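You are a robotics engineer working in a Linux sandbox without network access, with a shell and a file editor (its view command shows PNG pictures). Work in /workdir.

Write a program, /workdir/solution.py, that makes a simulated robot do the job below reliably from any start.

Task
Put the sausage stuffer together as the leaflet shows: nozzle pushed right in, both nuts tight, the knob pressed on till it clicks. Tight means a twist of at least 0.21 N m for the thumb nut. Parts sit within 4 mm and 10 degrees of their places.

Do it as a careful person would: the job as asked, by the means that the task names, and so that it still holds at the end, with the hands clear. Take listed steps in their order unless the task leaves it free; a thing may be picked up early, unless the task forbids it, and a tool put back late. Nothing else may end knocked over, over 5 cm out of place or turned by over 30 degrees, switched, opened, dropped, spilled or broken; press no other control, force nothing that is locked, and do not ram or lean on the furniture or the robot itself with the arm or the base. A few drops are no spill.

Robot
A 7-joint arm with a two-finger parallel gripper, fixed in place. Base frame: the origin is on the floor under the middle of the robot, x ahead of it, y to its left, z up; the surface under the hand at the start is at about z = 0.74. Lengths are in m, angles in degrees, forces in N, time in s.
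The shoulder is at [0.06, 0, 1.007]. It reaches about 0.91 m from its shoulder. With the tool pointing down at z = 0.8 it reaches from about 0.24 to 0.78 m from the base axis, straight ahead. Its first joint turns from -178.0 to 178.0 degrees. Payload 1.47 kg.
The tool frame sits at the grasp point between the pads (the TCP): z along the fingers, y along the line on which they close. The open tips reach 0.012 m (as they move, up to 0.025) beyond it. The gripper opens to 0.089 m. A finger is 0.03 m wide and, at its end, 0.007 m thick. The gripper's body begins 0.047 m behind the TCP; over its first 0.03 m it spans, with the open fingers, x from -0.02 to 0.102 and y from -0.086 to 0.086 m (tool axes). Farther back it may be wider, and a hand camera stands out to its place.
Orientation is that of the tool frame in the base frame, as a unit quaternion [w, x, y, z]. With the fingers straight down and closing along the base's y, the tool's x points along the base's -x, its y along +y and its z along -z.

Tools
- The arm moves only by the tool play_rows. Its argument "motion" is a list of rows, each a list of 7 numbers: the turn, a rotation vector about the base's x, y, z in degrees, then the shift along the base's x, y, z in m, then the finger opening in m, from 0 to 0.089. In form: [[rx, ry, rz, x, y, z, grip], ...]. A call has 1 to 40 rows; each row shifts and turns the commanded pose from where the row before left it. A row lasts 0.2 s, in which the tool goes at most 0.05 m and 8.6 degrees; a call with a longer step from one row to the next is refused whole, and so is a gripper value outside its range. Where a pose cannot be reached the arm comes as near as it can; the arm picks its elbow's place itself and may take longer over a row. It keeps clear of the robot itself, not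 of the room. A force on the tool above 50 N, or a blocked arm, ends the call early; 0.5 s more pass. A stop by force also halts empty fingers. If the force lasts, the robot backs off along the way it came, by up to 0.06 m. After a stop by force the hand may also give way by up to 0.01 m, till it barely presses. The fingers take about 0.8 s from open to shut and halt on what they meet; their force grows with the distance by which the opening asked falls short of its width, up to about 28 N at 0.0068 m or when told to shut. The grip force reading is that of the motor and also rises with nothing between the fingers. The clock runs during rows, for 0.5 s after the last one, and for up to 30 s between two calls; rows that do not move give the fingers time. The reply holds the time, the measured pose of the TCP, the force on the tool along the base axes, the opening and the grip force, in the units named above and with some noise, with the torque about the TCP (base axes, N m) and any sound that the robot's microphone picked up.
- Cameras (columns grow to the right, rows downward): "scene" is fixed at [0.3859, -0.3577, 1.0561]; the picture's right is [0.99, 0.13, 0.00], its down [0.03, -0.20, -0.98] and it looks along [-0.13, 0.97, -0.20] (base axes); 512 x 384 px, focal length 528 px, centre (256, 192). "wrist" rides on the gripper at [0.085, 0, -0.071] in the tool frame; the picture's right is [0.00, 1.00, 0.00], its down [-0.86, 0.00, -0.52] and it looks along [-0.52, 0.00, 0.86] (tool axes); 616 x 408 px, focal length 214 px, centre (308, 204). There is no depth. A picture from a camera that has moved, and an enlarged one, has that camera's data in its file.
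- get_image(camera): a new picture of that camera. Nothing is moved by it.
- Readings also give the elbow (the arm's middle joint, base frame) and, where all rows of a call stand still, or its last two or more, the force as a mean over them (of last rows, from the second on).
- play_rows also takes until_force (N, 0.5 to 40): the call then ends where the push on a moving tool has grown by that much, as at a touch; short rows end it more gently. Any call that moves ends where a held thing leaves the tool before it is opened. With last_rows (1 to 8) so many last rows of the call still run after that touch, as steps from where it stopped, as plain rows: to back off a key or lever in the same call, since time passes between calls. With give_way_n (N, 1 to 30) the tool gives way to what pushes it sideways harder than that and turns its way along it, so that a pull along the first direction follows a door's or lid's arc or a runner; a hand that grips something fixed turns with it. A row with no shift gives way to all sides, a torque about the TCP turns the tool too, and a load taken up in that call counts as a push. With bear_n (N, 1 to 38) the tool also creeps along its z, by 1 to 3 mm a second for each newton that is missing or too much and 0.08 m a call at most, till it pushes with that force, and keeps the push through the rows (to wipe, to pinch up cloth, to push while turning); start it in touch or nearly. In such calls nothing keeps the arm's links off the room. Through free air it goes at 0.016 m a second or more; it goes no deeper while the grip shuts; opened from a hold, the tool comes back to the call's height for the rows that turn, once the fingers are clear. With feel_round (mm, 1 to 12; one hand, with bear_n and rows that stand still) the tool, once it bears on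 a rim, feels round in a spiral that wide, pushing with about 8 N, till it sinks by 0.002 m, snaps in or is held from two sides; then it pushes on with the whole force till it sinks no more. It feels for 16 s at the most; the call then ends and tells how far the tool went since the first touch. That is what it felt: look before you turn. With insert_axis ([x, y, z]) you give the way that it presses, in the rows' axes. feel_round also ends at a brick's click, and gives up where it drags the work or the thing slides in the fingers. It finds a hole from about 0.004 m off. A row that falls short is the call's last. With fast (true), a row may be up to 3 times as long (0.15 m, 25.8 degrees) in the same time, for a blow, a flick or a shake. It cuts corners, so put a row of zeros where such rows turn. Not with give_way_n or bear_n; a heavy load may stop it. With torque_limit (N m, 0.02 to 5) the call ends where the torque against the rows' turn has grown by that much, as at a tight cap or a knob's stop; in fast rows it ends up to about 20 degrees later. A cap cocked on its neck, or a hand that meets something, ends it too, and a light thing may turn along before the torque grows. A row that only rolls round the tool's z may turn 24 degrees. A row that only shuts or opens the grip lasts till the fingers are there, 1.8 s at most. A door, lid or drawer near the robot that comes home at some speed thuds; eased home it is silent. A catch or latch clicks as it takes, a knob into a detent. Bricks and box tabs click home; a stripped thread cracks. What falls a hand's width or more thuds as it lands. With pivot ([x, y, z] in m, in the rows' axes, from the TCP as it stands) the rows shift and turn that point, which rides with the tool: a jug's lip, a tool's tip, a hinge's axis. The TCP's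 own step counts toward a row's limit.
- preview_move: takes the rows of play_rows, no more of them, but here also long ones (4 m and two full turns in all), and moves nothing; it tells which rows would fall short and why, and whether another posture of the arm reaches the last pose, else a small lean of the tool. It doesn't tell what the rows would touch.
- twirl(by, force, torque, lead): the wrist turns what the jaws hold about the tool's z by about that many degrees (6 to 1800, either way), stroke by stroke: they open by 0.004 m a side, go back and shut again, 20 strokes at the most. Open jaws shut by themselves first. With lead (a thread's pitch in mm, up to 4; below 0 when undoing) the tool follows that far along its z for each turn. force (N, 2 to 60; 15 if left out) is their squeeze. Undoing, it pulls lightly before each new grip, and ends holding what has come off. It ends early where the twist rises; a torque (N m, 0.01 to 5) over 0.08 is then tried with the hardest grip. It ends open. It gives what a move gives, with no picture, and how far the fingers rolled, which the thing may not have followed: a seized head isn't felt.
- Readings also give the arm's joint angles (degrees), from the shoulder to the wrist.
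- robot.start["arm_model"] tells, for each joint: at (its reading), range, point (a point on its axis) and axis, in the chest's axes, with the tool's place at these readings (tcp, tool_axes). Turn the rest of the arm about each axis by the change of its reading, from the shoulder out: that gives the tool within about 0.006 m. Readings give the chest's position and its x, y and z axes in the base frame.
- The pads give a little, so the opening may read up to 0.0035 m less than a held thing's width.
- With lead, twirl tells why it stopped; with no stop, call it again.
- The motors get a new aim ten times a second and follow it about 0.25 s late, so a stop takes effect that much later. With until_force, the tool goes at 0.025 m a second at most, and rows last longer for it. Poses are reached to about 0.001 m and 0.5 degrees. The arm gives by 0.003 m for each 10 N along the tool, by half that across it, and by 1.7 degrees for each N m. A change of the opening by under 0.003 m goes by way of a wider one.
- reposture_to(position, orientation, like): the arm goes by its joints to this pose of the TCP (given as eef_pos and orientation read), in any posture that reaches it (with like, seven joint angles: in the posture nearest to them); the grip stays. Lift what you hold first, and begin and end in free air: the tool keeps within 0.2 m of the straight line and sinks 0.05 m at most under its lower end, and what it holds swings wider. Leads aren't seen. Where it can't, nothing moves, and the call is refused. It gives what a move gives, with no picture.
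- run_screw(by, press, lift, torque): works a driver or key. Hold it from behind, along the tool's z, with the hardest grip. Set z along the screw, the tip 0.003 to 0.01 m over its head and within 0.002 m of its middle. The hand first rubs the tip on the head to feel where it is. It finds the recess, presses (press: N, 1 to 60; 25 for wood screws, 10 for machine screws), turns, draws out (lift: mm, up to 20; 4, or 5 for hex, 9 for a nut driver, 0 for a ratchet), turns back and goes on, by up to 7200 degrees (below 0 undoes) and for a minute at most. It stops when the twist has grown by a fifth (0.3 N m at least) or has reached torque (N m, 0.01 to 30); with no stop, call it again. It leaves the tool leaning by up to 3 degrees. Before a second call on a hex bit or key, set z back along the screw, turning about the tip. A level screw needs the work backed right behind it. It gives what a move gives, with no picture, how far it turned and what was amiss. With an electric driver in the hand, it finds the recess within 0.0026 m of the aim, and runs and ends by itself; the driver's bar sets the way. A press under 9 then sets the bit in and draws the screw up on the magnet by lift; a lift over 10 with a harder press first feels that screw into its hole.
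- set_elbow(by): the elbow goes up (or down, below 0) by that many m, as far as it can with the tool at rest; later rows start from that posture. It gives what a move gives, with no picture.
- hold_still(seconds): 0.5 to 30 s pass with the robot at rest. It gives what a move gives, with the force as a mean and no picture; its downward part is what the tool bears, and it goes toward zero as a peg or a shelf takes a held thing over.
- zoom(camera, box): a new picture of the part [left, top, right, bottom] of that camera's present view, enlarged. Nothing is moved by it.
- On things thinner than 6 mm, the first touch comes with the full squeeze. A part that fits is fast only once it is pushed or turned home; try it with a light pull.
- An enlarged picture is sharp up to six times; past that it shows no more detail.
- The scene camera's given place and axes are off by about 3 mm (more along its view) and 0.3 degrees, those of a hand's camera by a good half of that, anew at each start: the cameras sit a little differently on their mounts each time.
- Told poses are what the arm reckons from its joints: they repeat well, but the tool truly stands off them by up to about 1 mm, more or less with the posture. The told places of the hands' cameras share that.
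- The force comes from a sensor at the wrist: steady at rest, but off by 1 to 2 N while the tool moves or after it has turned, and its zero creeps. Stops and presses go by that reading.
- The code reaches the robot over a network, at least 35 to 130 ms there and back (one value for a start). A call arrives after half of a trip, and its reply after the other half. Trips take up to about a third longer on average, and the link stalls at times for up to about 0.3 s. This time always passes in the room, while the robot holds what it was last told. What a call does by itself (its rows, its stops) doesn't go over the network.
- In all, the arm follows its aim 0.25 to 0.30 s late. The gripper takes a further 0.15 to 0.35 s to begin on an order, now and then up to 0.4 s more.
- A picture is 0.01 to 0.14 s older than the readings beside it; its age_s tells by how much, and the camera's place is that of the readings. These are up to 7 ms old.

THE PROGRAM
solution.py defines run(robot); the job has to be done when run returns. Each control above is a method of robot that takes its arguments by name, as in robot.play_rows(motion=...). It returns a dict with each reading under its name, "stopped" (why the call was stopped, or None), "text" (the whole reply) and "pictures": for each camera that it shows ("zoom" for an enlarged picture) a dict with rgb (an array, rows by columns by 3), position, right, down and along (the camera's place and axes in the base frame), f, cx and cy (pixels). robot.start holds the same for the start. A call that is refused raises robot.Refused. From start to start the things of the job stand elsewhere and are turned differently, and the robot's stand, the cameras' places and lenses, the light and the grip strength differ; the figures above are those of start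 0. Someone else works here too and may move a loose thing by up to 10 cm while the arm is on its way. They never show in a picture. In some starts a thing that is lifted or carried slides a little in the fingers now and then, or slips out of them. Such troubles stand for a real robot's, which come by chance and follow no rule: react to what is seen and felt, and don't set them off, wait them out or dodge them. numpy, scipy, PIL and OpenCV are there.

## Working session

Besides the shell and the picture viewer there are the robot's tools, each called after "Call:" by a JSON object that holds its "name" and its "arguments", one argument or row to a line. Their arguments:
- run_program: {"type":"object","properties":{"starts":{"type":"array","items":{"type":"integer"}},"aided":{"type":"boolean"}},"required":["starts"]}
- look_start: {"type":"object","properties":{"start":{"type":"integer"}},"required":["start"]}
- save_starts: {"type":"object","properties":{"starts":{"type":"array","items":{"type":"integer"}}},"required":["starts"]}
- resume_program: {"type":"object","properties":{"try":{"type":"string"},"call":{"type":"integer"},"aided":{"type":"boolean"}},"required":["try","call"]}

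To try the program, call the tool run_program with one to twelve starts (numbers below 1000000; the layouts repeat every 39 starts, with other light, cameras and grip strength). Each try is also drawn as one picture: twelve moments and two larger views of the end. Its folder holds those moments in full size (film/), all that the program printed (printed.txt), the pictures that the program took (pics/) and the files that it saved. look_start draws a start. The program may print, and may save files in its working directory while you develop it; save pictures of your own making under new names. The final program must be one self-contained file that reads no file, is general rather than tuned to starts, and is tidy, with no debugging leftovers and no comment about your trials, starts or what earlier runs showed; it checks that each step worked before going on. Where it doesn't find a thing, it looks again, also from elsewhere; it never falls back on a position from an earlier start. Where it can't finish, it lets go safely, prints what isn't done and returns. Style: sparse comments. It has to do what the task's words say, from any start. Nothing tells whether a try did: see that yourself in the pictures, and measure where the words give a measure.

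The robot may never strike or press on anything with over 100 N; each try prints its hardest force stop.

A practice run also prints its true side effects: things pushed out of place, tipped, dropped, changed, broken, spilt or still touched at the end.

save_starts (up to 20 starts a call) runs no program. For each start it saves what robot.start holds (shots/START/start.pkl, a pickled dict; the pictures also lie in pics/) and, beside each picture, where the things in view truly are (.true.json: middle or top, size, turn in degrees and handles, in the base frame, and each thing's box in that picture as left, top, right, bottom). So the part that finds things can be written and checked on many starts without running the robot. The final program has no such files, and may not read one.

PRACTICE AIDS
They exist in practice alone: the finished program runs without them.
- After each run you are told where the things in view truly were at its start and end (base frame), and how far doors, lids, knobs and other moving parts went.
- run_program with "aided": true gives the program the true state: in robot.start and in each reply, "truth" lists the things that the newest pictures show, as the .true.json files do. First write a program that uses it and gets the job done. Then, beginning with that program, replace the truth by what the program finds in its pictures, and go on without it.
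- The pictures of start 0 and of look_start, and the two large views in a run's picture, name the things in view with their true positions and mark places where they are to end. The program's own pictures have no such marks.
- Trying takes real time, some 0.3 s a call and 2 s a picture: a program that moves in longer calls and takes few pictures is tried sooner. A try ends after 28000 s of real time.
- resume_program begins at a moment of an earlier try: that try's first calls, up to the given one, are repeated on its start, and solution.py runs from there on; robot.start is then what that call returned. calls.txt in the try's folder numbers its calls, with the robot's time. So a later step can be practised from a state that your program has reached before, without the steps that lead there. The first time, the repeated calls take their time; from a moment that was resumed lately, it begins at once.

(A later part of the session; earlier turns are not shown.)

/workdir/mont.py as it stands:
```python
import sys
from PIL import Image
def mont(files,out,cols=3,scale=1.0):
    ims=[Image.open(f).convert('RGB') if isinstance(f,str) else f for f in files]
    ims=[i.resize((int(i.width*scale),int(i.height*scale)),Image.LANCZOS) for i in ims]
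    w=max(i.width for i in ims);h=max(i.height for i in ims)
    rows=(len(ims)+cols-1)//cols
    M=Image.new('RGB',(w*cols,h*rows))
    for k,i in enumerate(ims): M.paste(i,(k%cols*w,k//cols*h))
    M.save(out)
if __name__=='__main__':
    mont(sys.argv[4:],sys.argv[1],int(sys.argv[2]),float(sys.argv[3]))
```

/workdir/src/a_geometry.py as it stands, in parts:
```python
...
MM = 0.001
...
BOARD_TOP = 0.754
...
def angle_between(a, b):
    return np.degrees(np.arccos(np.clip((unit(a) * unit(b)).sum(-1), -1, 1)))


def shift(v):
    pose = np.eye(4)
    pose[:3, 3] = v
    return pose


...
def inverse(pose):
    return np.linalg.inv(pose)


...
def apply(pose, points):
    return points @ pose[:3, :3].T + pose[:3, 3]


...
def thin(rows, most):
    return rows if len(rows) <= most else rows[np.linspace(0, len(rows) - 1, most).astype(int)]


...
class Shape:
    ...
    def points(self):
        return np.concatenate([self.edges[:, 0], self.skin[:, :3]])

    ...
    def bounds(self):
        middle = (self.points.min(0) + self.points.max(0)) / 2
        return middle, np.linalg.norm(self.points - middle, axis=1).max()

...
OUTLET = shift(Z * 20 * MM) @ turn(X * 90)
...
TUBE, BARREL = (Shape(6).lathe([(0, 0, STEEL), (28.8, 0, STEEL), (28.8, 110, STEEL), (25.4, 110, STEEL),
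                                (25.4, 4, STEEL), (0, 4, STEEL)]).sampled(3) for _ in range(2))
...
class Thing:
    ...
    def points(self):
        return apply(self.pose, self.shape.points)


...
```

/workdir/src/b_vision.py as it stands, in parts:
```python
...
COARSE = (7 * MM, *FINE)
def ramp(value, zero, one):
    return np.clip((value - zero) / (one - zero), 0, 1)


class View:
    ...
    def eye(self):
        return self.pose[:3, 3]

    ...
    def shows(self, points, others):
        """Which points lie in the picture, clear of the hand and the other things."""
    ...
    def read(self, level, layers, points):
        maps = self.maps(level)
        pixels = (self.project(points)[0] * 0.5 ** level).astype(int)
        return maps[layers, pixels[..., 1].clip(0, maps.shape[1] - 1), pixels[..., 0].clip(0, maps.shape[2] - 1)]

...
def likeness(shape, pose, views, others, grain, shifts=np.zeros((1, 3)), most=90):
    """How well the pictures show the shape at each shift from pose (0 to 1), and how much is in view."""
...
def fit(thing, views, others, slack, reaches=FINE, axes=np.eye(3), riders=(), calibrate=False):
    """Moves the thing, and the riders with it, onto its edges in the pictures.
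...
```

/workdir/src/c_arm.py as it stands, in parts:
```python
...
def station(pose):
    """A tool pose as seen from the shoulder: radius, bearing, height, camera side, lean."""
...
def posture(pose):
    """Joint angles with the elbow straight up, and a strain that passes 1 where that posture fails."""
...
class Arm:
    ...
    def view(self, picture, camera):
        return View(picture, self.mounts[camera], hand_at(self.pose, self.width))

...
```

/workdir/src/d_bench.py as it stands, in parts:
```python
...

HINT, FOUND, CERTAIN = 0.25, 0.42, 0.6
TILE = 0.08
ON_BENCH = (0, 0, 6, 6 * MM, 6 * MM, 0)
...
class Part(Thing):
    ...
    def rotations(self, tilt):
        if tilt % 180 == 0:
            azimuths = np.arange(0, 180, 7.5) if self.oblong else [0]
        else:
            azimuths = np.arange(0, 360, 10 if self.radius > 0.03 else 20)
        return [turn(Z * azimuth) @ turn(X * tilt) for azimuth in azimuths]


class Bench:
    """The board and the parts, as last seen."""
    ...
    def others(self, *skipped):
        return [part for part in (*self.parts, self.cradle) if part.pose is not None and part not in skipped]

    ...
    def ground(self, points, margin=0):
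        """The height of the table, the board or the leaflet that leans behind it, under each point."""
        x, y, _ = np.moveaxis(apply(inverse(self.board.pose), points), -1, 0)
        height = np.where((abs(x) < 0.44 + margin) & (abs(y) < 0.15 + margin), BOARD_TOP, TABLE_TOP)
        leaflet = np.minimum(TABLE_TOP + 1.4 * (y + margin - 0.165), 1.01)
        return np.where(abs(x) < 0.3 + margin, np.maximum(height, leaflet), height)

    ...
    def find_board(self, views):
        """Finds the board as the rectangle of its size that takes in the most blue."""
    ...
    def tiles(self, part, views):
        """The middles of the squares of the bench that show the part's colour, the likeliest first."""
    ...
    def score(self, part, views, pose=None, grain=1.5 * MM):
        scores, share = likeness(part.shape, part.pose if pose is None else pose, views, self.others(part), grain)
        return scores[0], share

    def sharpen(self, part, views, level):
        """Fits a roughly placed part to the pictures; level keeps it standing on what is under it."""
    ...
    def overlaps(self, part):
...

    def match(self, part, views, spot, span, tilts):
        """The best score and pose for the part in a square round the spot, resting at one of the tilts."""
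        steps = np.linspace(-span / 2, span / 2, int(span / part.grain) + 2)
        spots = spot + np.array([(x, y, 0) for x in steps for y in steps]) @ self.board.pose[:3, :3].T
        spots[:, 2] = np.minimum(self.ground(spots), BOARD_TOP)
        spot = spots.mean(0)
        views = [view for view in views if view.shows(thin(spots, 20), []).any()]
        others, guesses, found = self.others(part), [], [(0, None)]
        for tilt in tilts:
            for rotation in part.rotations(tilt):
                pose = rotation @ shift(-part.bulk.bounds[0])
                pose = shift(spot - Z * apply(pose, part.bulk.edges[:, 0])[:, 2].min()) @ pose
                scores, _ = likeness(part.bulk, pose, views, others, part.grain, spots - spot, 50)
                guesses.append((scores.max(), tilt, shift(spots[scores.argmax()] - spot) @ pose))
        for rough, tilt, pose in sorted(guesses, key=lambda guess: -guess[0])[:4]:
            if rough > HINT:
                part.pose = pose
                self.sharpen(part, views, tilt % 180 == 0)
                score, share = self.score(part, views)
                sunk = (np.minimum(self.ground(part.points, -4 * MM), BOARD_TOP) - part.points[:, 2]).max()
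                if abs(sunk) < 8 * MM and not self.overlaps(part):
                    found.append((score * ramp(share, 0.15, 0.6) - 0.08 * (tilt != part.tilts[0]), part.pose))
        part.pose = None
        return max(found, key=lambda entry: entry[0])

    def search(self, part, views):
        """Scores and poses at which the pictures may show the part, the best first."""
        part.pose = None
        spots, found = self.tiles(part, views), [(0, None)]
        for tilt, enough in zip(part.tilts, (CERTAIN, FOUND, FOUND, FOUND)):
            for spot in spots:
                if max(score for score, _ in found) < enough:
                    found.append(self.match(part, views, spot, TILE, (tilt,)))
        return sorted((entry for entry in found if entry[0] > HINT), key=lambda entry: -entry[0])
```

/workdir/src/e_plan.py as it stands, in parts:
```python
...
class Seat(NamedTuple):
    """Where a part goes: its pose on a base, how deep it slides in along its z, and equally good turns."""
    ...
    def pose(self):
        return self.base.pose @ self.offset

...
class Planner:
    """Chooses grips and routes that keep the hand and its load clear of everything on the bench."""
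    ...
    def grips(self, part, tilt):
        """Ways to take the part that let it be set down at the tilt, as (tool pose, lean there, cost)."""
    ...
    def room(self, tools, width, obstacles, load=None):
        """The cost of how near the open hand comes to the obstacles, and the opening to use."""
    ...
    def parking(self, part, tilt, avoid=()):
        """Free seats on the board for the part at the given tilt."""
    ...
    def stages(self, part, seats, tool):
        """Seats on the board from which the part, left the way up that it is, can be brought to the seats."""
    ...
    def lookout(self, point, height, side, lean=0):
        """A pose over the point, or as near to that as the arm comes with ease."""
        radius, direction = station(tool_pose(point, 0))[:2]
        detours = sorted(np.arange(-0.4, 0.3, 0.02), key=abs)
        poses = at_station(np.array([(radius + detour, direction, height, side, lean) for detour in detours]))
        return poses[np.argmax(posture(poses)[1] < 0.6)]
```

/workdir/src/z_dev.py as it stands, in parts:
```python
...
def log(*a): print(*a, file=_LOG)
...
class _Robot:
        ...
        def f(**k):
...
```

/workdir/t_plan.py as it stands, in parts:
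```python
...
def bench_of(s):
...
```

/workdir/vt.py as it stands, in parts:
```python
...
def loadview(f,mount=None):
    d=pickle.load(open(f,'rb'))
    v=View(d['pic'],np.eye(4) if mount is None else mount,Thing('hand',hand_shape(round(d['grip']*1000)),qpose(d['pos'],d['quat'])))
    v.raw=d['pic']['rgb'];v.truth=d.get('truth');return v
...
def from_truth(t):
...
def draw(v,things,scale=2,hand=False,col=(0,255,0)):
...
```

View /workdir/tmp/m.png

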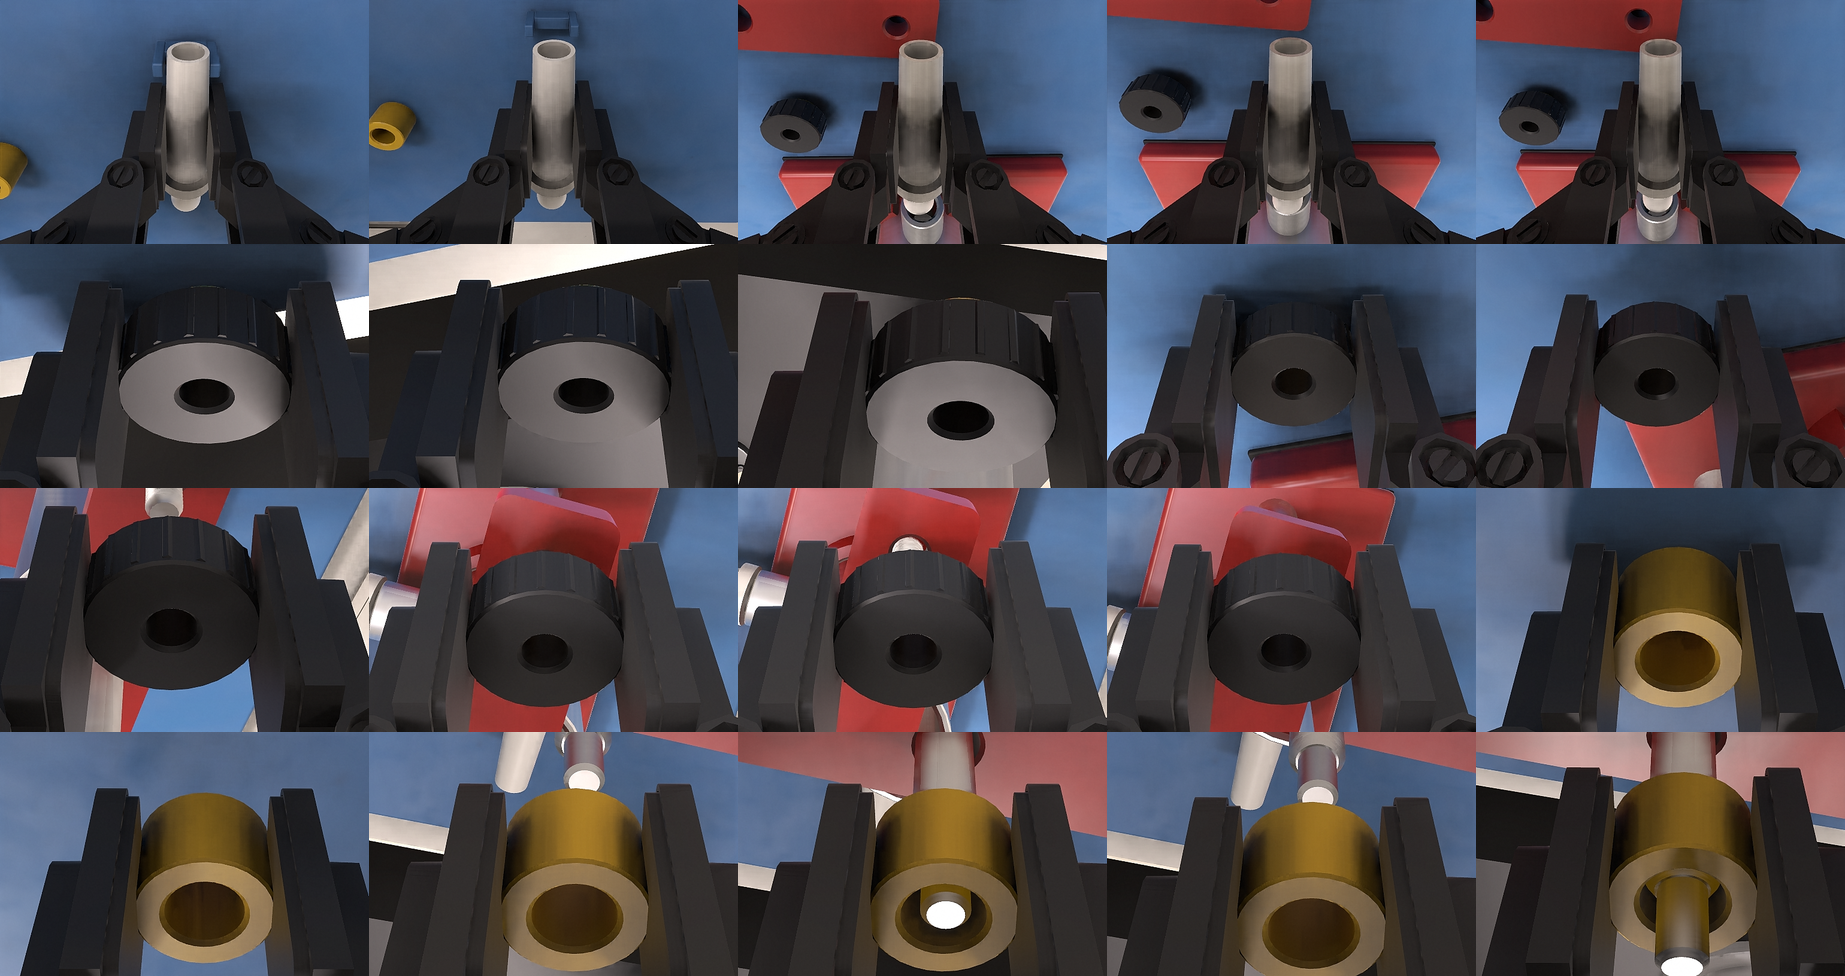

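```bash
cd /workdir; cat > t_loc.py <<'E'
from vt import *
import re
ims=[]
for D in sys.argv[2:]:
    L=open(D+'/log.txt').read()
    ids=[int(x) for x in re.findall(r'#(\d+) pic wrist f=\d+ look<locate',L)][:3]
    top=int(re.findall(r'#(\d+) pic wrist f=\d+ look<survey',L)[0])
    cal=[int(x) for x in re.findall(r'#(\d+) pic wrist f=\d+ look<survey',L)][-3:]
    m=np.eye(4); V=lambda i:loadview(f'{D}/v{i:03d}.pkl',m)
    b=Bench(); t=V(top); b.find_board([t]); b.frame.pose=b.search(b.frame,[t])[0][1]
    c=[V(i) for i in cal]; b.sharpen(b.frame,c,True); fit(b.frame,c,[],ON_BENCH,COARSE,calibrate=True)
    views=[V(i) for i in ids]; tr=[t for v in views for t in v.truth]
    fit(b.board,views,b.others(),(0,0,1,.01,.01,0),COARSE)
    print(D)
    for p in b.parts[1:]:
        t0=time.time(); f=b.search(p,views); T=[t for t in tr if t['name'].split()[-1]==p.name.split()[-1]]
        def err(pose): return min([np.linalg.norm(apply(pose,p.middle)-t['centre']) for t in T]+[9])*1000
        print('  ',p.name,[(round(s,2),int(angle_between(q[:3,2],Z)),int(err(q))) for s,q in f[:5]],f'{time.time()-t0:.0f}s')
        if f: p.pose=f[0][1]
    ims+=[draw(v,b.others(),1) for v in views]
mont(ims,'tmp/m.png',3,float(sys.argv[1]))
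E
python3 t_loc.py 1 runs/017_start11 runs/017_start19 runs/017_start0
```

```text
runs/017_start11
   crossbar [(np.float64(0.88), 0, 1)] 1s
   barrel [(np.float64(0.59), 0, 153), (np.float64(0.58), 0, 154), (np.float64(0.52), 0, 1), (np.float64(0.52), 0, 461), (np.float64(0.39), 0, 231)] 5s
   piston [(np.float64(0.81), 0, 1), (np.float64(0.43), 0, 455)] 0s
   nozzle [(np.float64(0.81), 90, 1), (np.float64(0.57), 91, 184), (np.float64(0.55), 87, 166), (np.float64(0.55), 90, 147)] 1s
   knob [(np.float64(0.77), 0, 1), (np.float64(0.45), 0, 844), (np.float64(0.33), 0, 129), (np.float64(0.3), 0, 241), (np.float64(0.26), 0, 102)] 0s
   stop ring [(np.float64(0.62), 0, 0)] 0s
   first nut [(np.float64(0.88), 0, 1)] 0s
   second nut [(np.float64(0.86), 0, 1)] 0s
runs/017_start19
   crossbar [(np.float64(0.8), 0, 0), (np.float64(0.45), 0, 20), (np.float64(0.44), 0, 20)] 2s
   barrel [(np.float64(0.59), 0, 0), (np.float64(0.59), 0, 0), (np.float64(0.57), 0, 470), (np.float64(0.47), 0, 327), (np.float64(0.45), 0, 194)] 6s
   piston [(np.float64(0.75), 0, 1), (np.float64(0.27), 0, 627), (np.float64(0.26), 0, 841)] 1s
   nozzle [(np.float64(0.8), 90, 1), (np.float64(0.58), 87, 168)] 1s
   knob [(np.float64(0.57), 0, 0), (np.float64(0.4), 0, 797), (np.float64(0.36), 0, 325), (np.float64(0.31), 0, 426), (np.float64(0.3), 0, 337)] 1s
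   stop ring [(np.float64(0.84), 0, 0)] 0s
   first nut [(np.float64(0.7), 0, 1)] 0s
   second nut [(np.float64(0.88), 0, 0)] 0s
runs/017_start0
   crossbar [(np.float64(0.89), 0, 0), (np.float64(0.53), 0, 8)] 1s
   barrel [(np.float64(0.63), 0, 1), (np.float64(0.33), 0, 102), (np.float64(0.3), 0, 294), (np.float64(0.27), 0, 217)] 1s
   piston [(np.float64(0.76), 0, 0)] 0s
   nozzle [(np.float64(0.74), 90, 1), (np.float64(0.59), 86, 171), (np.float64(0.57), 89, 299), (np.float64(0.54), 93, 144), (np.float64(0.52), 86, 236)] 3s
   knob [(np.float64(0.59), 0, 0), (np.float64(0.59), 0, 0), (np.float64(0.47), 0, 848), (np.float64(0.39), 0, 736), (np.float64(0.32), 0, 584)] 1s
   stop ring [(np.float64(0.48), 0, 0)] 0s
   first nut [(np.float64(0.7), 0, 0)] 0s
   second nut [(np.float64(0.54), 0, 5), (np.float64(0.54), 0, 349), (np.float64(0.5), 0, 290), (np.float64(0.46), 0, 603), (np.float64(0.38), 0, 602)] 1s
```

View /workdir/tmp/m.png

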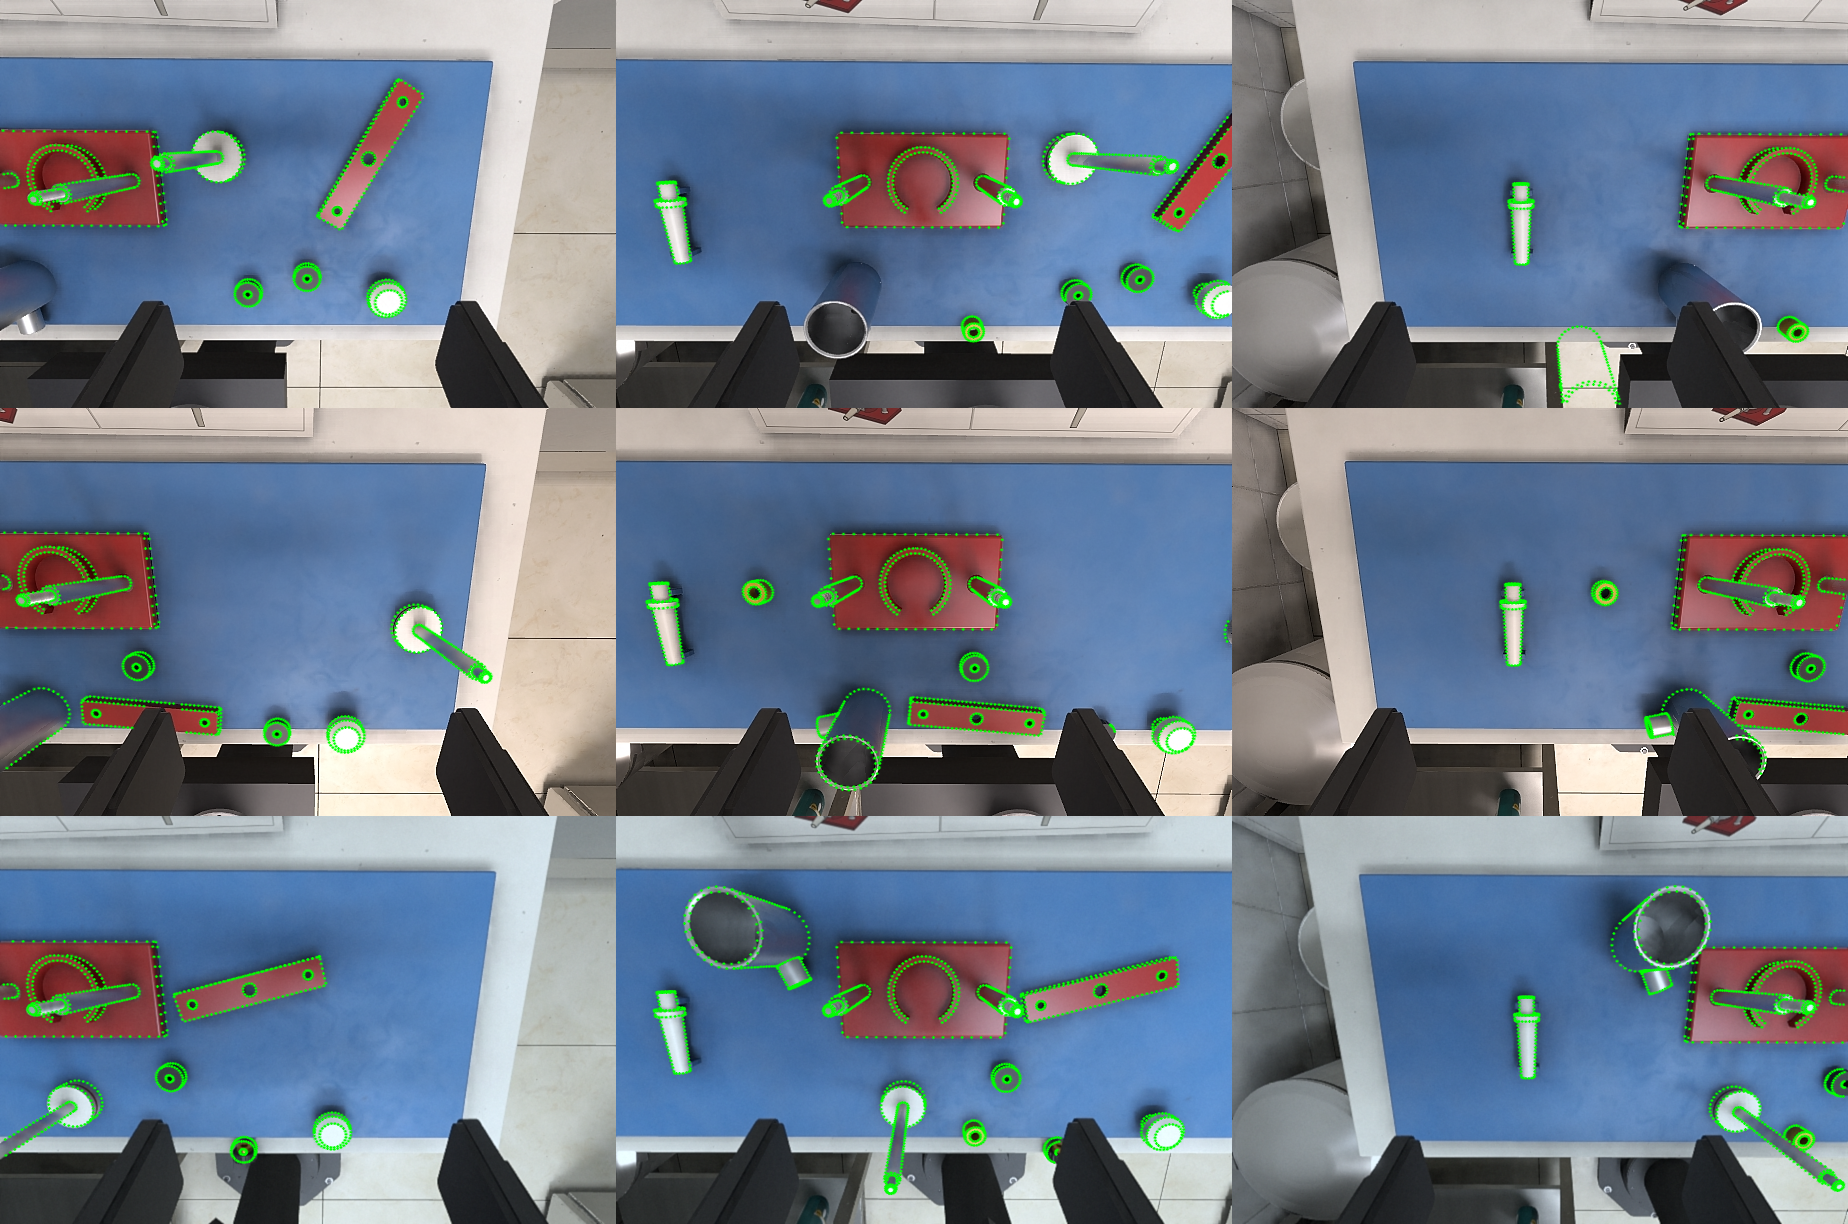

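```bash
cd /workdir; python3 t_loc.py 1 runs/017_start22; tail -22 runs/017_start22/log.txt | cut -c1-150; tail -22 runs/017_start0/log.txt | cut -c1-150; sed -n 14,28p runs/017_start0/log.txt | cut -c1-150
cat > t.py <<'E'
from t_plan import *
b=bench_of(0); pl=Planner(b); fr=b.frame
for q,seat in [(b.barrel,Seat(fr,shift(Z*.014),.014,(0,))),(b.nozzle,Seat(b.barrel,OUTLET@shift(Z*.0335),.018,(0,))),(b.piston,Seat(b.barrel,shift(Z*.004),.106)),(b.crossbar,Seat(fr,shift(Z*.125)))]:
    q.pose=seat.pose;q.seat=seat
p=b.nuts[1]; tool=pl.lookout(fr.centre,1.0,0)
print(p.pose.round(3),apply(inverse(b.board.pose),p.centre))
for g,l,c in pl.grips(p,90):
    print(station(g).round(2),round(l),round(c,1),posture(g)[1].round(2),pl.room([g],p.width,b.others(p),p))
up=pl.parking(p,0); print([station(s.pose)[:2].round(2) for s in up])
st=pl.stages(p,up,tool); print(len(st))
E
python3 t.py
```

```text
runs/017_start22
   crossbar [(np.float64(0.83), 0, 0), (np.float64(0.26), 0, 62)] 1s
   barrel [(np.float64(0.53), 0, 398), (np.float64(0.49), 0, 280), (np.float64(0.46), 0, 350), (np.float64(0.4), 0, 264), (np.float64(0.39), 0, 296)] 6s
   piston [(np.float64(0.71), 0, 1), (np.float64(0.32), 0, 397)] 0s
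   nozzle [(np.float64(0.73), 90, 0), (np.float64(0.52), 98, 144), (np.float64(0.51), 87, 214)] 1s
   knob [(np.float64(0.85), 0, 0)] 0s
   stop ring [(np.float64(0.57), 0, 0)] 0s
   first nut [(np.float64(0.87), 0, 0)] 0s
   second nut [(np.float64(0.88), 0, 1)] 0s
  #9 pic wrist f=432 look<survey
STEP the barrel is not on
  #10 travel<overlook<locate t=24/25 p=[0.4737, 0.3086, 1.0504] F=[1.3, -0.4, -1.3] g=0.0888 q=[18, -4, 18, 112, 5, 57, -12] 
  #11 pic wrist f=350 look<locate<attempt
  #12 travel<overlook<locate t=28/29 p=[0.2965, 0.4854, 1.0501] F=[1.2, -0.7, -1.0] g=0.0888 q=[32, 1, 34, 107, -7, 59, 24] 
  #13 pic wrist f=348 look<locate<attempt
  #14 travel<overlook<locate t=32/32 p=[0.119, 0.6615, 1.05] F=[1.5, -0.4, -1.5] g=0.0888 q=[66, 34, 36, 64, -32, 78, 55] 
  #15 pic wrist f=348 look<locate<attempt
  #16 grip<withdraw<attempt t=46/64 p=[0.1191, 0.6614, 1.0501] F=[1.6, -0.5, -1.0] g=0.0888 q=[66, 34, 36, 65, -32, 78, 55] 
  #17 move<nudge<withdraw t=46/65 p=[0.1191, 0.6614, 1.0501] F=[1.7, -0.4, -1.4] g=0.0888 q=[66, 34, 36, 65, -32, 78, 55] 
  #18 grip<withdraw<attempt t=48/67 p=[0.1191, 0.6614, 1.0501] F=[1.3, -0.7, -1.3] g=0.0888 q=[66, 34, 36, 65, -32, 78, 55] 
  #19 move<nudge<withdraw t=49/67 p=[0.1191, 0.6614, 1.0501] F=[1.5, -0.6, -1.3] g=0.0888 q=[66, 34, 36, 65, -32, 78, 55] 
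  #20 grip<withdraw<attempt t=51/69 p=[0.1191, 0.6614, 1.0501] F=[1.7, -0.7, -1.4] g=0.0888 q=[66, 34, 36, 65, -32, 78, 55] 
  #21 move<nudge<withdraw t=52/70 p=[0.1191, 0.6614, 1.0501] F=[1.4, -0.3, -1.2] g=0.0888 q=[66, 34, 36, 65, -32, 78, 55] 
  #22 grip<withdraw<attempt t=53/73 p=[0.1191, 0.6614, 1.0501] F=[1.4, -0.2, -1.3] g=0.0888 q=[66, 34, 36, 65, -32, 78, 55] 
  #23 move<nudge<withdraw t=54/73 p=[0.1191, 0.6614, 1.0501] F=[1.6, -0.5, -1.3] g=0.0888 q=[66, 34, 36, 65, -32, 78, 55] 
  #24 grip<withdraw<attempt t=56/76 p=[0.1191, 0.6614, 1.0501] F=[1.5, -0.6, -1.2] g=0.0888 q=[66, 34, 36, 65, -32, 78, 55] 
  #25 move<nudge<withdraw t=57/76 p=[0.1191, 0.6614, 1.0501] F=[1.6, -0.4, -1.1] g=0.0888 q=[66, 34, 36, 65, -32, 78, 55] 
  #26 grip<withdraw<attempt t=59/78 p=[0.1191, 0.6614, 1.0501] F=[1.5, -0.4, -1.4] g=0.0888 q=[66, 34, 36, 65, -32, 78, 55] 
  #27 move<nudge<withdraw t=59/79 p=[0.1191, 0.6614, 1.0501] F=[1.4, -0.3, -1.4] g=0.0888 q=[66, 34, 36, 65, -32, 78, 55] 
  #28 grip<withdraw t=60/80 p=[0.1191, 0.6614, 1.0501] F=[1.4, -0.4, -1.4] g=0.0888 q=[66, 34, 36, 65, -32, 78, 55] 
  #29 move<nudge<withdraw t=61/80 p=[0.1191, 0.6614, 1.0501] F=[1.5, -0.3, -1.3] g=0.0888 q=[66, 34, 36, 65, -32, 78, 55] 
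   @ first nut seated c=[392.2 500.  909. ] tilt=0.0 yaw=15.3 ERR=[0.2 1.  1. ] true tilt=0 yaw=103.0
STEP the first nut is not tight
  #299 travel<tighten<<lambda> t=483/664 p=[0.3924, 0.4997, 0.9618] F=[-0.5, -0.9, -0.3] g=0.0418 q=[32, 29, 33, 83, -16, 72, -65] 
  #300 tighten<<lambda><attempt t=488/667 p=[0.3922, 0.4999, 0.9619] F=[-0.7, -0.9, -0.4] g=0.0418 q=[32, 29, 32, 83, -16, 72, -65] 
  #301 feel<tighten<<lambda> t=490/669 p=[0.392, 0.5004, 0.927] F=[0.1, 0.1, -0.1] g=0.0418 q=[32, 31, 32, 86, -17, 68, -64] 
  #302 place_exactly<tighten<<lambda> t=491/670 p=[0.3921, 0.5002, 0.9269] F=[0.0, 0.1, 0.1] g=0.0418 q=[32, 31, 32, 87, -17, 68, -64] 
  #303 tighten<<lambda><attempt t=557/764 p=[0.3929, 0.4986, 0.9234] F=[0.4, 0.4, 0.2] g=0.0439 q=[59, 28, -4, 87, 2, 66, 155]  fingers rolled: 1130.0
  #304 tighten<<lambda><attempt t=566/770 p=[0.3931, 0.4985, 0.9232] F=[0.3, 0.0, 0.2] g=0.0425 q=[30, 31, 34, 87, -18, 67, -64] 
  #305 feel<tighten<<lambda> t=567/771 p=[0.3934, 0.4984, 0.9236] F=[0.0, 0.0, -0.1] g=0.0425 q=[30, 31, 34, 87, -18, 67, -64] 
  #306 place_exactly<tighten<<lambda> t=568/771 p=[0.3934, 0.4984, 0.9235] F=[-0.2, 0.1, 0.1] g=0.0425 q=[30, 31, 34, 87, -18, 67, -64] 
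  #307 place_exactly<tighten<<lambda> t=569/772 p=[0.3921, 0.5005, 0.9236] F=[0.0, 0.0, 0.0] g=0.0425 q=[31, 31, 34, 87, -18, 67, -64] 
  #308 place_exactly<tighten<<lambda> t=570/773 p=[0.3921, 0.4993, 0.9234] F=[0.2, 0.0, -0.1] g=0.0425 q=[30, 31, 34, 87, -18, 67, -64] 
  #309 tighten<<lambda><attempt t=642/881 p=[0.3931, 0.4991, 0.9192] F=[0.4, 0.8, 0.2] g=0.0443 q=[43, 28, 17, 88, -9, 65, 31] the twist at the wrist 
  #310 move<nudge<tighten t=644/883 p=[0.393, 0.4989, 0.959] F=[0.6, 0.9, 0.1] g=0.0418 q=[43, 27, 18, 84, -8, 71, 31] 
STEP the second nut is not on
  #311 move<nudge<withdraw t=647/885 p=[0.3929, 0.4988, 1.0045] F=[0.4, 0.7, 0.0] g=0.0418 q=[43, 26, 18, 77, -8, 78, 30] 
  #312 move<nudge<withdraw t=648/888 p=[0.393, 0.499, 1.005] F=[0.4, 0.9, 0.5] g=0.0418 q=[43, 26, 18, 77, -8, 78, 30] 
  #313 move<nudge<withdraw t=650/890 p=[0.393, 0.499, 1.005] F=[0.5, 0.9, 0.5] g=0.0418 q=[43, 26, 18, 77, -8, 78, 30] 
  #314 move<nudge<withdraw t=652/892 p=[0.393, 0.499, 1.005] F=[0.5, 0.7, 0.4] g=0.0418 q=[43, 26, 18, 77, -8, 78, 30] 
  #315 move<nudge<withdraw t=654/894 p=[0.393, 0.499, 1.005] F=[0.6, 1.0, 0.4] g=0.0418 q=[43, 26, 18, 77, -8, 78, 30] 
  #316 move<nudge<withdraw t=655/896 p=[0.393, 0.499, 1.005] F=[0.5, 0.9, 0.5] g=0.0418 q=[43, 26, 18, 77, -8, 78, 30] 
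  #317 move<nudge<withdraw t=656/897 p=[0.393, 0.499, 1.005] F=[0.4, 1.0, 0.3] g=0.0418 q=[43, 26, 18, 77, -8, 78, 30] 
  #13 pic wrist f=348 look<locate<attempt
  #14 travel<overlook<locate t=33/33 p=[0.1474, 0.6776, 1.05] F=[0.3, 1.2, 0.5] g=0.0889 q=[69, 39, 32, 56, -31, 80, 50] 
  #15 pic wrist f=339 look<locate<attempt
  #16 travel<study<identify t=46/57 p=[0.2707, 0.3829, 0.9743] F=[0.6, 1.8, 0.4] g=0.0889 q=[36, -7, 25, 123, 3, 64, 52] 
  #17 pic wrist f=1287 look<study<identify
  #18 travel<study<identify t=50/60 p=[0.2707, 0.3824, 0.9747] F=[0.3, 0.7, 0.4] g=0.0889 q=[41, -7, 19, 123, 2, 64, -57] 
  #19 pic wrist f=1286 look<study<identify
  #20 travel<take<carry t=58/69 p=[0.2798, 0.6897, 0.9022] F=[-0.5, -0.7, 0.1] g=0.0781 q=[59, 54, 30, 53, -31, 70, -140] 
  #21 pic wrist f=507 look<refit<take
  #22 pic wrist f=214 look<check_surroundings<take
   @ barrel before pick c=[276.4 679.1 809. ] tilt=0.0 yaw=-20.0 ERR=[ 1.4  1.1 -0. ] true tilt=0 yaw=-20.0
  #23 place_exactly<take<carry t=60/73 p=[0.2799, 0.6897, 0.9024] F=[-0.4, -0.7, -0.1] g=0.0781 q=[59, 54, 30, 53, -31, 70, -140] 
  #24 feel<take<carry t=64/75 p=[0.2806, 0.6895, 0.8453] F=[0.0, 0.2, -0.1] g=0.0781 q=[58, 57, 29, 58, -32, 63, -138] 
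  #25 place_exactly<take<carry t=65/76 p=[0.2805, 0.6895, 0.8453] F=[-0.1, 0.1, 0.0] g=0.0781 q=[58, 57, 29, 59, -32, 63, -138] 
  #26 place_exactly<take<carry t=66/77 p=[0.2805, 0.6895, 0.8453] F=[-0.1, 0.3, 0.1] g=0.0781 q=[58, 57, 29, 59, -32, 63, -138] 
[[ 0.5   -0.5   -0.707  0.332]
 [-0.5    0.5   -0.707  0.289]
 [ 0.707  0.707  0.     0.754]
 [ 0.     0.     0.     1.   ]] [ 0.17041273 -0.16869701  0.        ]
[  0.38  46.79   0.77 178.21   0.  ] 0 0.0 1.01 (0, 0.05)
[  0.38  46.81   0.77 178.19   0.  ] 0 0.1 1.01 (0, 0.05)
[  0.39  46.77   0.77 178.23   0.  ] 0 0.1 1.01 (0, 0.05)
[  0.37  46.84   0.77 178.16   0.  ] 0 0.6 1.01 (0, 0.05)
[  0.39  46.79   0.77 178.21  10.  ] 10 0.0 1.02 (0, 0.05)
[  0.38  46.81   0.77 178.19  10.  ] 10 0.1 1.02 (0, 0.05)
[  0.39  46.76   0.77 178.24  10.  ] 10 0.1 1.03 (0, 0.05)
[  0.38  46.83   0.77 178.17  10.  ] 10 1.2 1.02 (0, 0.05)
[  0.38  46.79   0.77 178.21 -10.  ] -10 0.0 1.17 (0, 0.05)
[  0.38  46.82   0.77 178.18 -10.  ] -10 0.1 1.19 (0, 0.05)
[  0.39  46.77   0.78 178.23 -10.  ] -10 1.7 0.99 (0, 0.05)
[  0.37  46.84   0.77 178.16 -10.  ] -10 0.2 1.21 (0, 0.05)
[  0.39  46.78   0.77 178.22  20.  ] 20 0.0 1.03 (0, 0.05)
[  0.38  46.81   0.77 178.19  20.  ] 20 0.1 1.03 (0, 0.05)
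[  0.39  46.76   0.77 178.24  20.  ] 20 0.1 1.03 (0, 0.05)
[  0.38  46.83   0.77 178.17  20.  ] 20 1.8 1.03 (0, 0.05)
[  0.4   46.74   0.77 178.26  20.  ] 20 0.9 1.03 (0, 0.05)
[  0.38  46.8    0.77 178.2  -20.  ] -20 0.0 0.99 (0, 0.05)
[  0.38  46.82   0.77 178.18 -20.  ] -20 0.1 1.03 (0, 0.05)
[  0.39  46.78   0.78 178.22 -20.  ] -20 0.5 1.53 (0, 0.05)
[  0.37  46.85   0.77 178.15 -20.  ] -20 0.2 1.06 (0, 0.05)
[  0.39  46.78   0.77 178.22  30.  ] 30 0.0 1.04 (0, 0.05)
[  0.38  46.8    0.77 178.2   30.  ] 30 0.5 1.04 (0, 0.05)
[  0.39  46.76   0.77 178.24  30.  ] 30 0.1 1.04 (0, 0.05)
[  0.4   46.74   0.77 178.26  30.  ] 30 0.6 1.04 (0, 0.05)
[  0.38  46.8    0.77 178.2  -30.  ] -30 0.0 1.79 (0, 0.05)
[  0.38  46.83   0.77 178.17 -30.  ] -30 0.1 1.84 (0, 0.05)
[  0.39  46.78   0.77 178.22 -30.  ] -30 0.8 1.68 (0, 0.05)
[  0.37  46.85   0.77 178.15 -30.  ] -30 0.6 1.9 (0, 0.05)
[ 0.38 46.79  0.77 -1.79  0.  ] 0 0.0 0.0 (0, 0.05)
[ 0.38 46.81  0.77 -1.81  0.  ] 0 0.1 0.0 (0, 0.05)
[ 0.39 46.77  0.77 -1.77  0.  ] 0 0.1 0.0 (0, 0.05)
[ 0.37 46.84  0.77 -1.84  0.  ] 0 0.6 0.0 (0, 0.05)
[ 0.38 46.79  0.77 -1.79 10.  ] 10 0.0 1.17 (0, 0.05)
[ 0.38 46.82  0.77 -1.82 10.  ] 10 0.1 1.19 (0, 0.05)
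[ 0.39 46.77  0.78 -1.77 10.  ] 10 1.7 0.99 (0, 0.05)
[ 0.37 46.84  0.77 -1.84 10.  ] 10 0.2 1.21 (0, 0.05)
[  0.39  46.79   0.77  -1.79 -10.  ] -10 0.0 0.0 (0, 0.05)
[  0.38  46.81   0.77  -1.81 -10.  ] -10 0.1 0.0 (0, 0.05)
[  0.39  46.76   0.77  -1.76 -10.  ] -10 0.1 0.0 (0, 0.05)
[  0.38  46.83   0.77  -1.83 -10.  ] -10 1.2 0.0 (0, 0.05)
[ 0.38 46.8   0.77 -1.8  20.  ] 20 0.0 0.99 (0, 0.05)
[ 0.38 46.82  0.77 -1.82 20.  ] 20 0.1 1.03 (0, 0.05)
[ 0.39 46.78  0.78 -1.78 20.  ] 20 0.5 1.53 (0, 0.05)
[ 0.37 46.85  0.77 -1.85 20.  ] 20 0.2 1.06 (0, 0.05)
[  0.39  46.78   0.77  -1.78 -20.  ] -20 0.0 0.0 (0, 0.05)
[  0.38  46.81   0.77  -1.81 -20.  ] -20 0.1 0.0 (0, 0.05)
[  0.39  46.76   0.77  -1.76 -20.  ] -20 0.1 0.0 (0, 0.05)
[  0.38  46.83   0.77  -1.83 -20.  ] -20 1.8 0.0 (0, 0.05)
[  0.4   46.74   0.77  -1.74 -20.  ] -20 0.9 0.0 (0, 0.05)
[ 0.38 46.8   0.77 -1.8  30.  ] 30 0.0 1.79 (0, 0.05)
[ 0.38 46.83  0.77 -1.83 30.  ] 30 0.1 1.84 (0, 0.05)
[ 0.39 46.78  0.77 -1.78 30.  ] 30 0.8 1.68 (0, 0.05)
[ 0.37 46.85  0.77 -1.85 30.  ] 30 0.6 1.9 (0, 0.05)
[  0.39  46.78   0.77  -1.78 -30.  ] -30 0.0 0.0 (0, 0.05)
[  0.38  46.8    0.77  -1.8  -30.  ] -30 0.5 0.0 (0, 0.05)
[  0.39  46.76   0.77  -1.76 -30.  ] -30 0.1 0.0 (0, 0.05)
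[  0.4   46.74   0.77  -1.74 -30.  ] -30 0.6 0.0 (0, 0.05)
[array([ 0.53, 42.01]), array([ 0.47, 45.3 ]), array([ 0.53, 45.26]), array([ 0.56, 45.25]), array([ 0.56, 42.17]), array([ 0.51, 21.03])]
8
```

View /workdir/tmp/m.png

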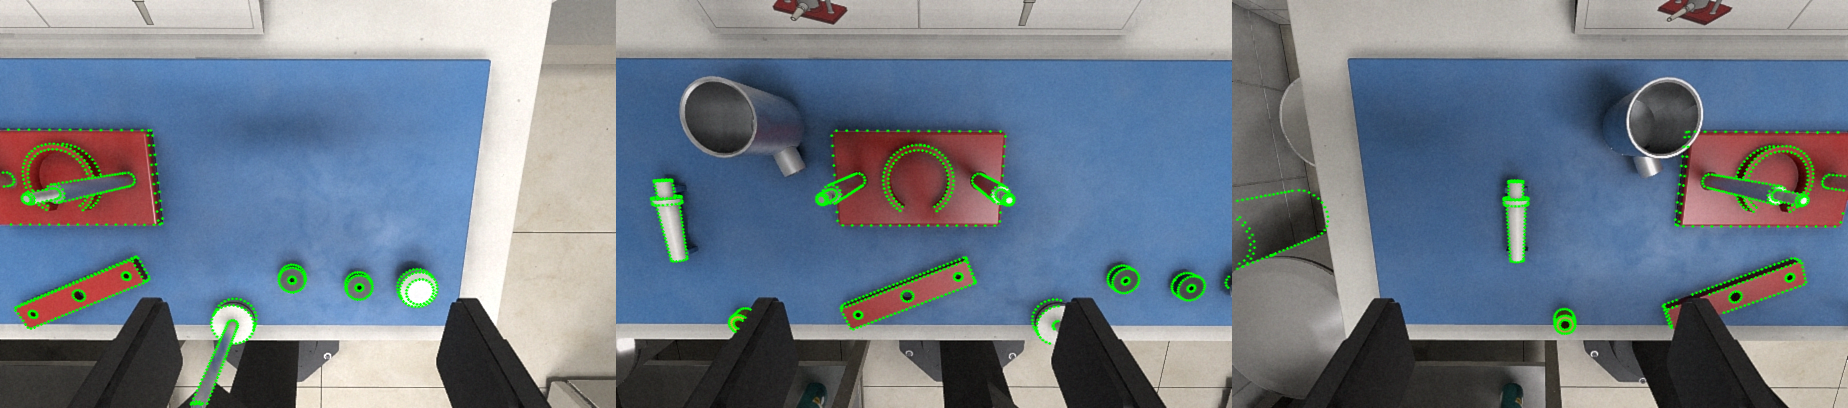

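```bash
cd /workdir; cat > t.py <<'E'
from vt import *
D='runs/017_start22'; views=[loadview(f'{D}/v{i:03d}.pkl') for i in (11,13,15)]
b=Bench(); b.find_board([loadview(f'{D}/v003.pkl')]); p=b.barrel
t=[t for v in views for t in v.truth if 'barrel' in t['name']][0]
p.pose=from_truth(t).pose; c=apply(p.pose,np.zeros(3))
print([np.round(b.score(p,[v]),2) for v in views],[np.round(likeness(TUBE,p.pose,[v],[],p.grain)[0],2) for v in views]); p.pose=None
print([round(np.linalg.norm((x-c)[:2])*1000) for x in b.tiles(p,views)])
print(b.match(p,views,c,0.08,(0,))[0])
E
python3 t.py
```

```text
[array([0., 0.]), array([0.3, 1. ]), array([0.32, 1.  ])] [array([0.]), array([0.48]), array([0.26])]
[249, 109, 326, 174, 404, 114, 78, 4, 76, 482, 181, 562, 404, 344, 681, 293, 256, 250, 503, 579, 333, 112, 355, 117, 428, 183, 607, 641, 656, 286, 84, 562, 176, 556, 324, 244, 179, 156, 236, 231, 292, 256, 183, 162, 483, 254, 82, 242, 398, 464, 338, 534, 225, 288, 636, 362, 334, 641, 257, 327, 164, 405, 316]
0.6107012182163167
```

```bash
cd /workdir; python3 - <<'E'
p='src/d_bench.py'; s=open(p).read()
a=s.index("    def match(self"); b=s.index("    def search(self")
s=s[:a]+'''    def plausible(self, part):
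        """Whether the part, as placed, rests on the table or the board and clear of the others."""
        x, y, _ = apply(inverse(self.board.pose), part.centre)
        sunk = (np.minimum(self.ground(part.points, -4 * MM), BOARD_TOP) - part.points[:, 2]).max()
        return abs(x) < 0.46 and -0.175 < y < 0.19 and abs(sunk) < 8 * MM and not self.overlaps(part)

    def match(self, part, views, spot, span, tilts):
        """The best score and pose for the part in a square round the spot, resting at one of the tilts."""
        steps = np.linspace(-span / 2, span / 2, int(span / part.grain) + 2)
        spots = spot + np.array([(x, y, 0) for x in steps for y in steps]) @ self.board.pose[:3, :3].T
        spots[:, 2] = np.minimum(self.ground(spots), BOARD_TOP)
        spot = spots.mean(0)
        views = [view for view in views if view.shows(thin(spots, 20), []).any()]
        others, guesses, found = self.others(part), [], [(0, None)]
        for tilt in tilts:
            for rotation in part.rotations(tilt):
                pose = rotation @ shift(-part.bulk.bounds[0])
                pose = shift(spot - Z * apply(pose, part.bulk.edges[:, 0])[:, 2].min()) @ pose
                scores, _ = likeness(part.bulk, pose, views, others, part.grain, spots - spot, 50)
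                peaks = scores == cv2.dilate(scores.reshape(len(steps), -1), np.ones((3, 3))).ravel()
                guesses += [(scores[i], tilt, shift(spots[i] - spot) @ pose) for i in np.nonzero(peaks & (scores > HINT))[0]]
        guesses.sort(key=lambda guess: -guess[0])
        for rough, tilt, pose in [guess for tilt in tilts for guess in [g for g in guesses if g[1] == tilt][:3]]:
            if rough > 0.7 * guesses[0][0]:
                part.pose = pose
                self.sharpen(part, views, tilt % 180 == 0)
                if self.plausible(part):
                    score, share = self.score(part, views)
                    odd = int(tilt != part.tilts[0]) + int(self.ground(part.centre) != BOARD_TOP)
                    found.append((score * ramp(share, 0.15, 0.6) - 0.05 * odd, part.pose))
        part.pose = None
        return max(found, key=lambda entry: entry[0])

'''+s[b:]
s=s.replace("HINT, FOUND, CERTAIN = 0.25, 0.42, 0.6","HINT, FOUND, CERTAIN = 0.25, 0.42, 0.68")
open(p,'w').write(s)
E
python3 t_loc.py 1 runs/017_start11 runs/017_start19 runs/017_start0 runs/017_start22 | sed 's/np.float64//g'
```

```text
runs/017_start11
   crossbar [((0.88), 0, 1)] 1s
   barrel [((0.53), 0, 1), ((0.35), 0, 220), ((0.29), 0, 164), ((0.28), 0, 297), ((0.27), 0, 435)] 14s
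   piston [((0.81), 0, 1)] 0s
   nozzle [((0.81), 90, 1), ((0.54), 89, 147), ((0.52), 91, 184), ((0.49), 93, 155)] 1s
   knob [((0.77), 0, 1)] 1s
   stop ring [((0.62), 0, 0)] 0s
   first nut [((0.88), 0, 1)] 0s
   second nut [((0.86), 0, 1)] 0s
runs/017_start19
   crossbar [((0.8), 0, 0), ((0.45), 0, 20), ((0.44), 0, 20)] 2s
   barrel [((0.59), 0, 0), ((0.59), 0, 0), ((0.35), 0, 482), ((0.32), 0, 469), ((0.3), 0, 431)] 15s
   piston [((0.75), 0, 1)] 1s
   nozzle [((0.8), 90, 1), ((0.53), 87, 168)] 1s
   knob [((0.57), 0, 0), ((0.34), 0, 316), ((0.3), 0, 321), ((0.29), 0, 43), ((0.28), 0, 566)] 2s
   stop ring [((0.84), 0, 0)] 0s
   first nut [((0.7), 0, 1)] 0s
   second nut [((0.88), 0, 0)] 0s
runs/017_start0
   crossbar [((0.89), 0, 0), ((0.53), 0, 8)] 1s
   barrel [((0.63), 0, 1), ((0.34), 0, 69), ((0.28), 0, 102), ((0.28), 0, 222), ((0.27), 0, 203)] 14s
   piston [((0.76), 0, 0)] 0s
   nozzle [((0.74), 90, 1), ((0.54), 86, 171), ((0.52), 90, 172), ((0.52), 89, 299), ((0.49), 82, 147)] 3s
   knob [((0.59), 0, 0), ((0.59), 0, 0), ((0.34), 0, 736), ((0.31), 0, 580), ((0.26), 0, 166)] 1s
   stop ring [((0.48), 0, 0)] 0s
   first nut [((0.7), 0, 0)] 0s
   second nut [((0.49), 0, 5)] 1s
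runs/017_start22
   crossbar [((0.83), 0, 0), ((0.26), 0, 62)] 1s
   barrel [((0.63), 0, 1), ((0.38), 0, 70), ((0.36), 0, 379), ((0.31), 0, 365), ((0.31), 0, 145)] 15s
   piston [((0.71), 0, 1), ((0.32), 0, 227)] 1s
   nozzle [((0.74), 90, 0), ((0.47), 81, 235), ((0.47), 98, 144)] 1s
   knob [((0.85), 0, 0)] 0s
   stop ring [((0.57), 0, 0)] 0s
   first nut [((0.87), 0, 0)] 0s
   second nut [((0.88), 0, 1)] 0s
```

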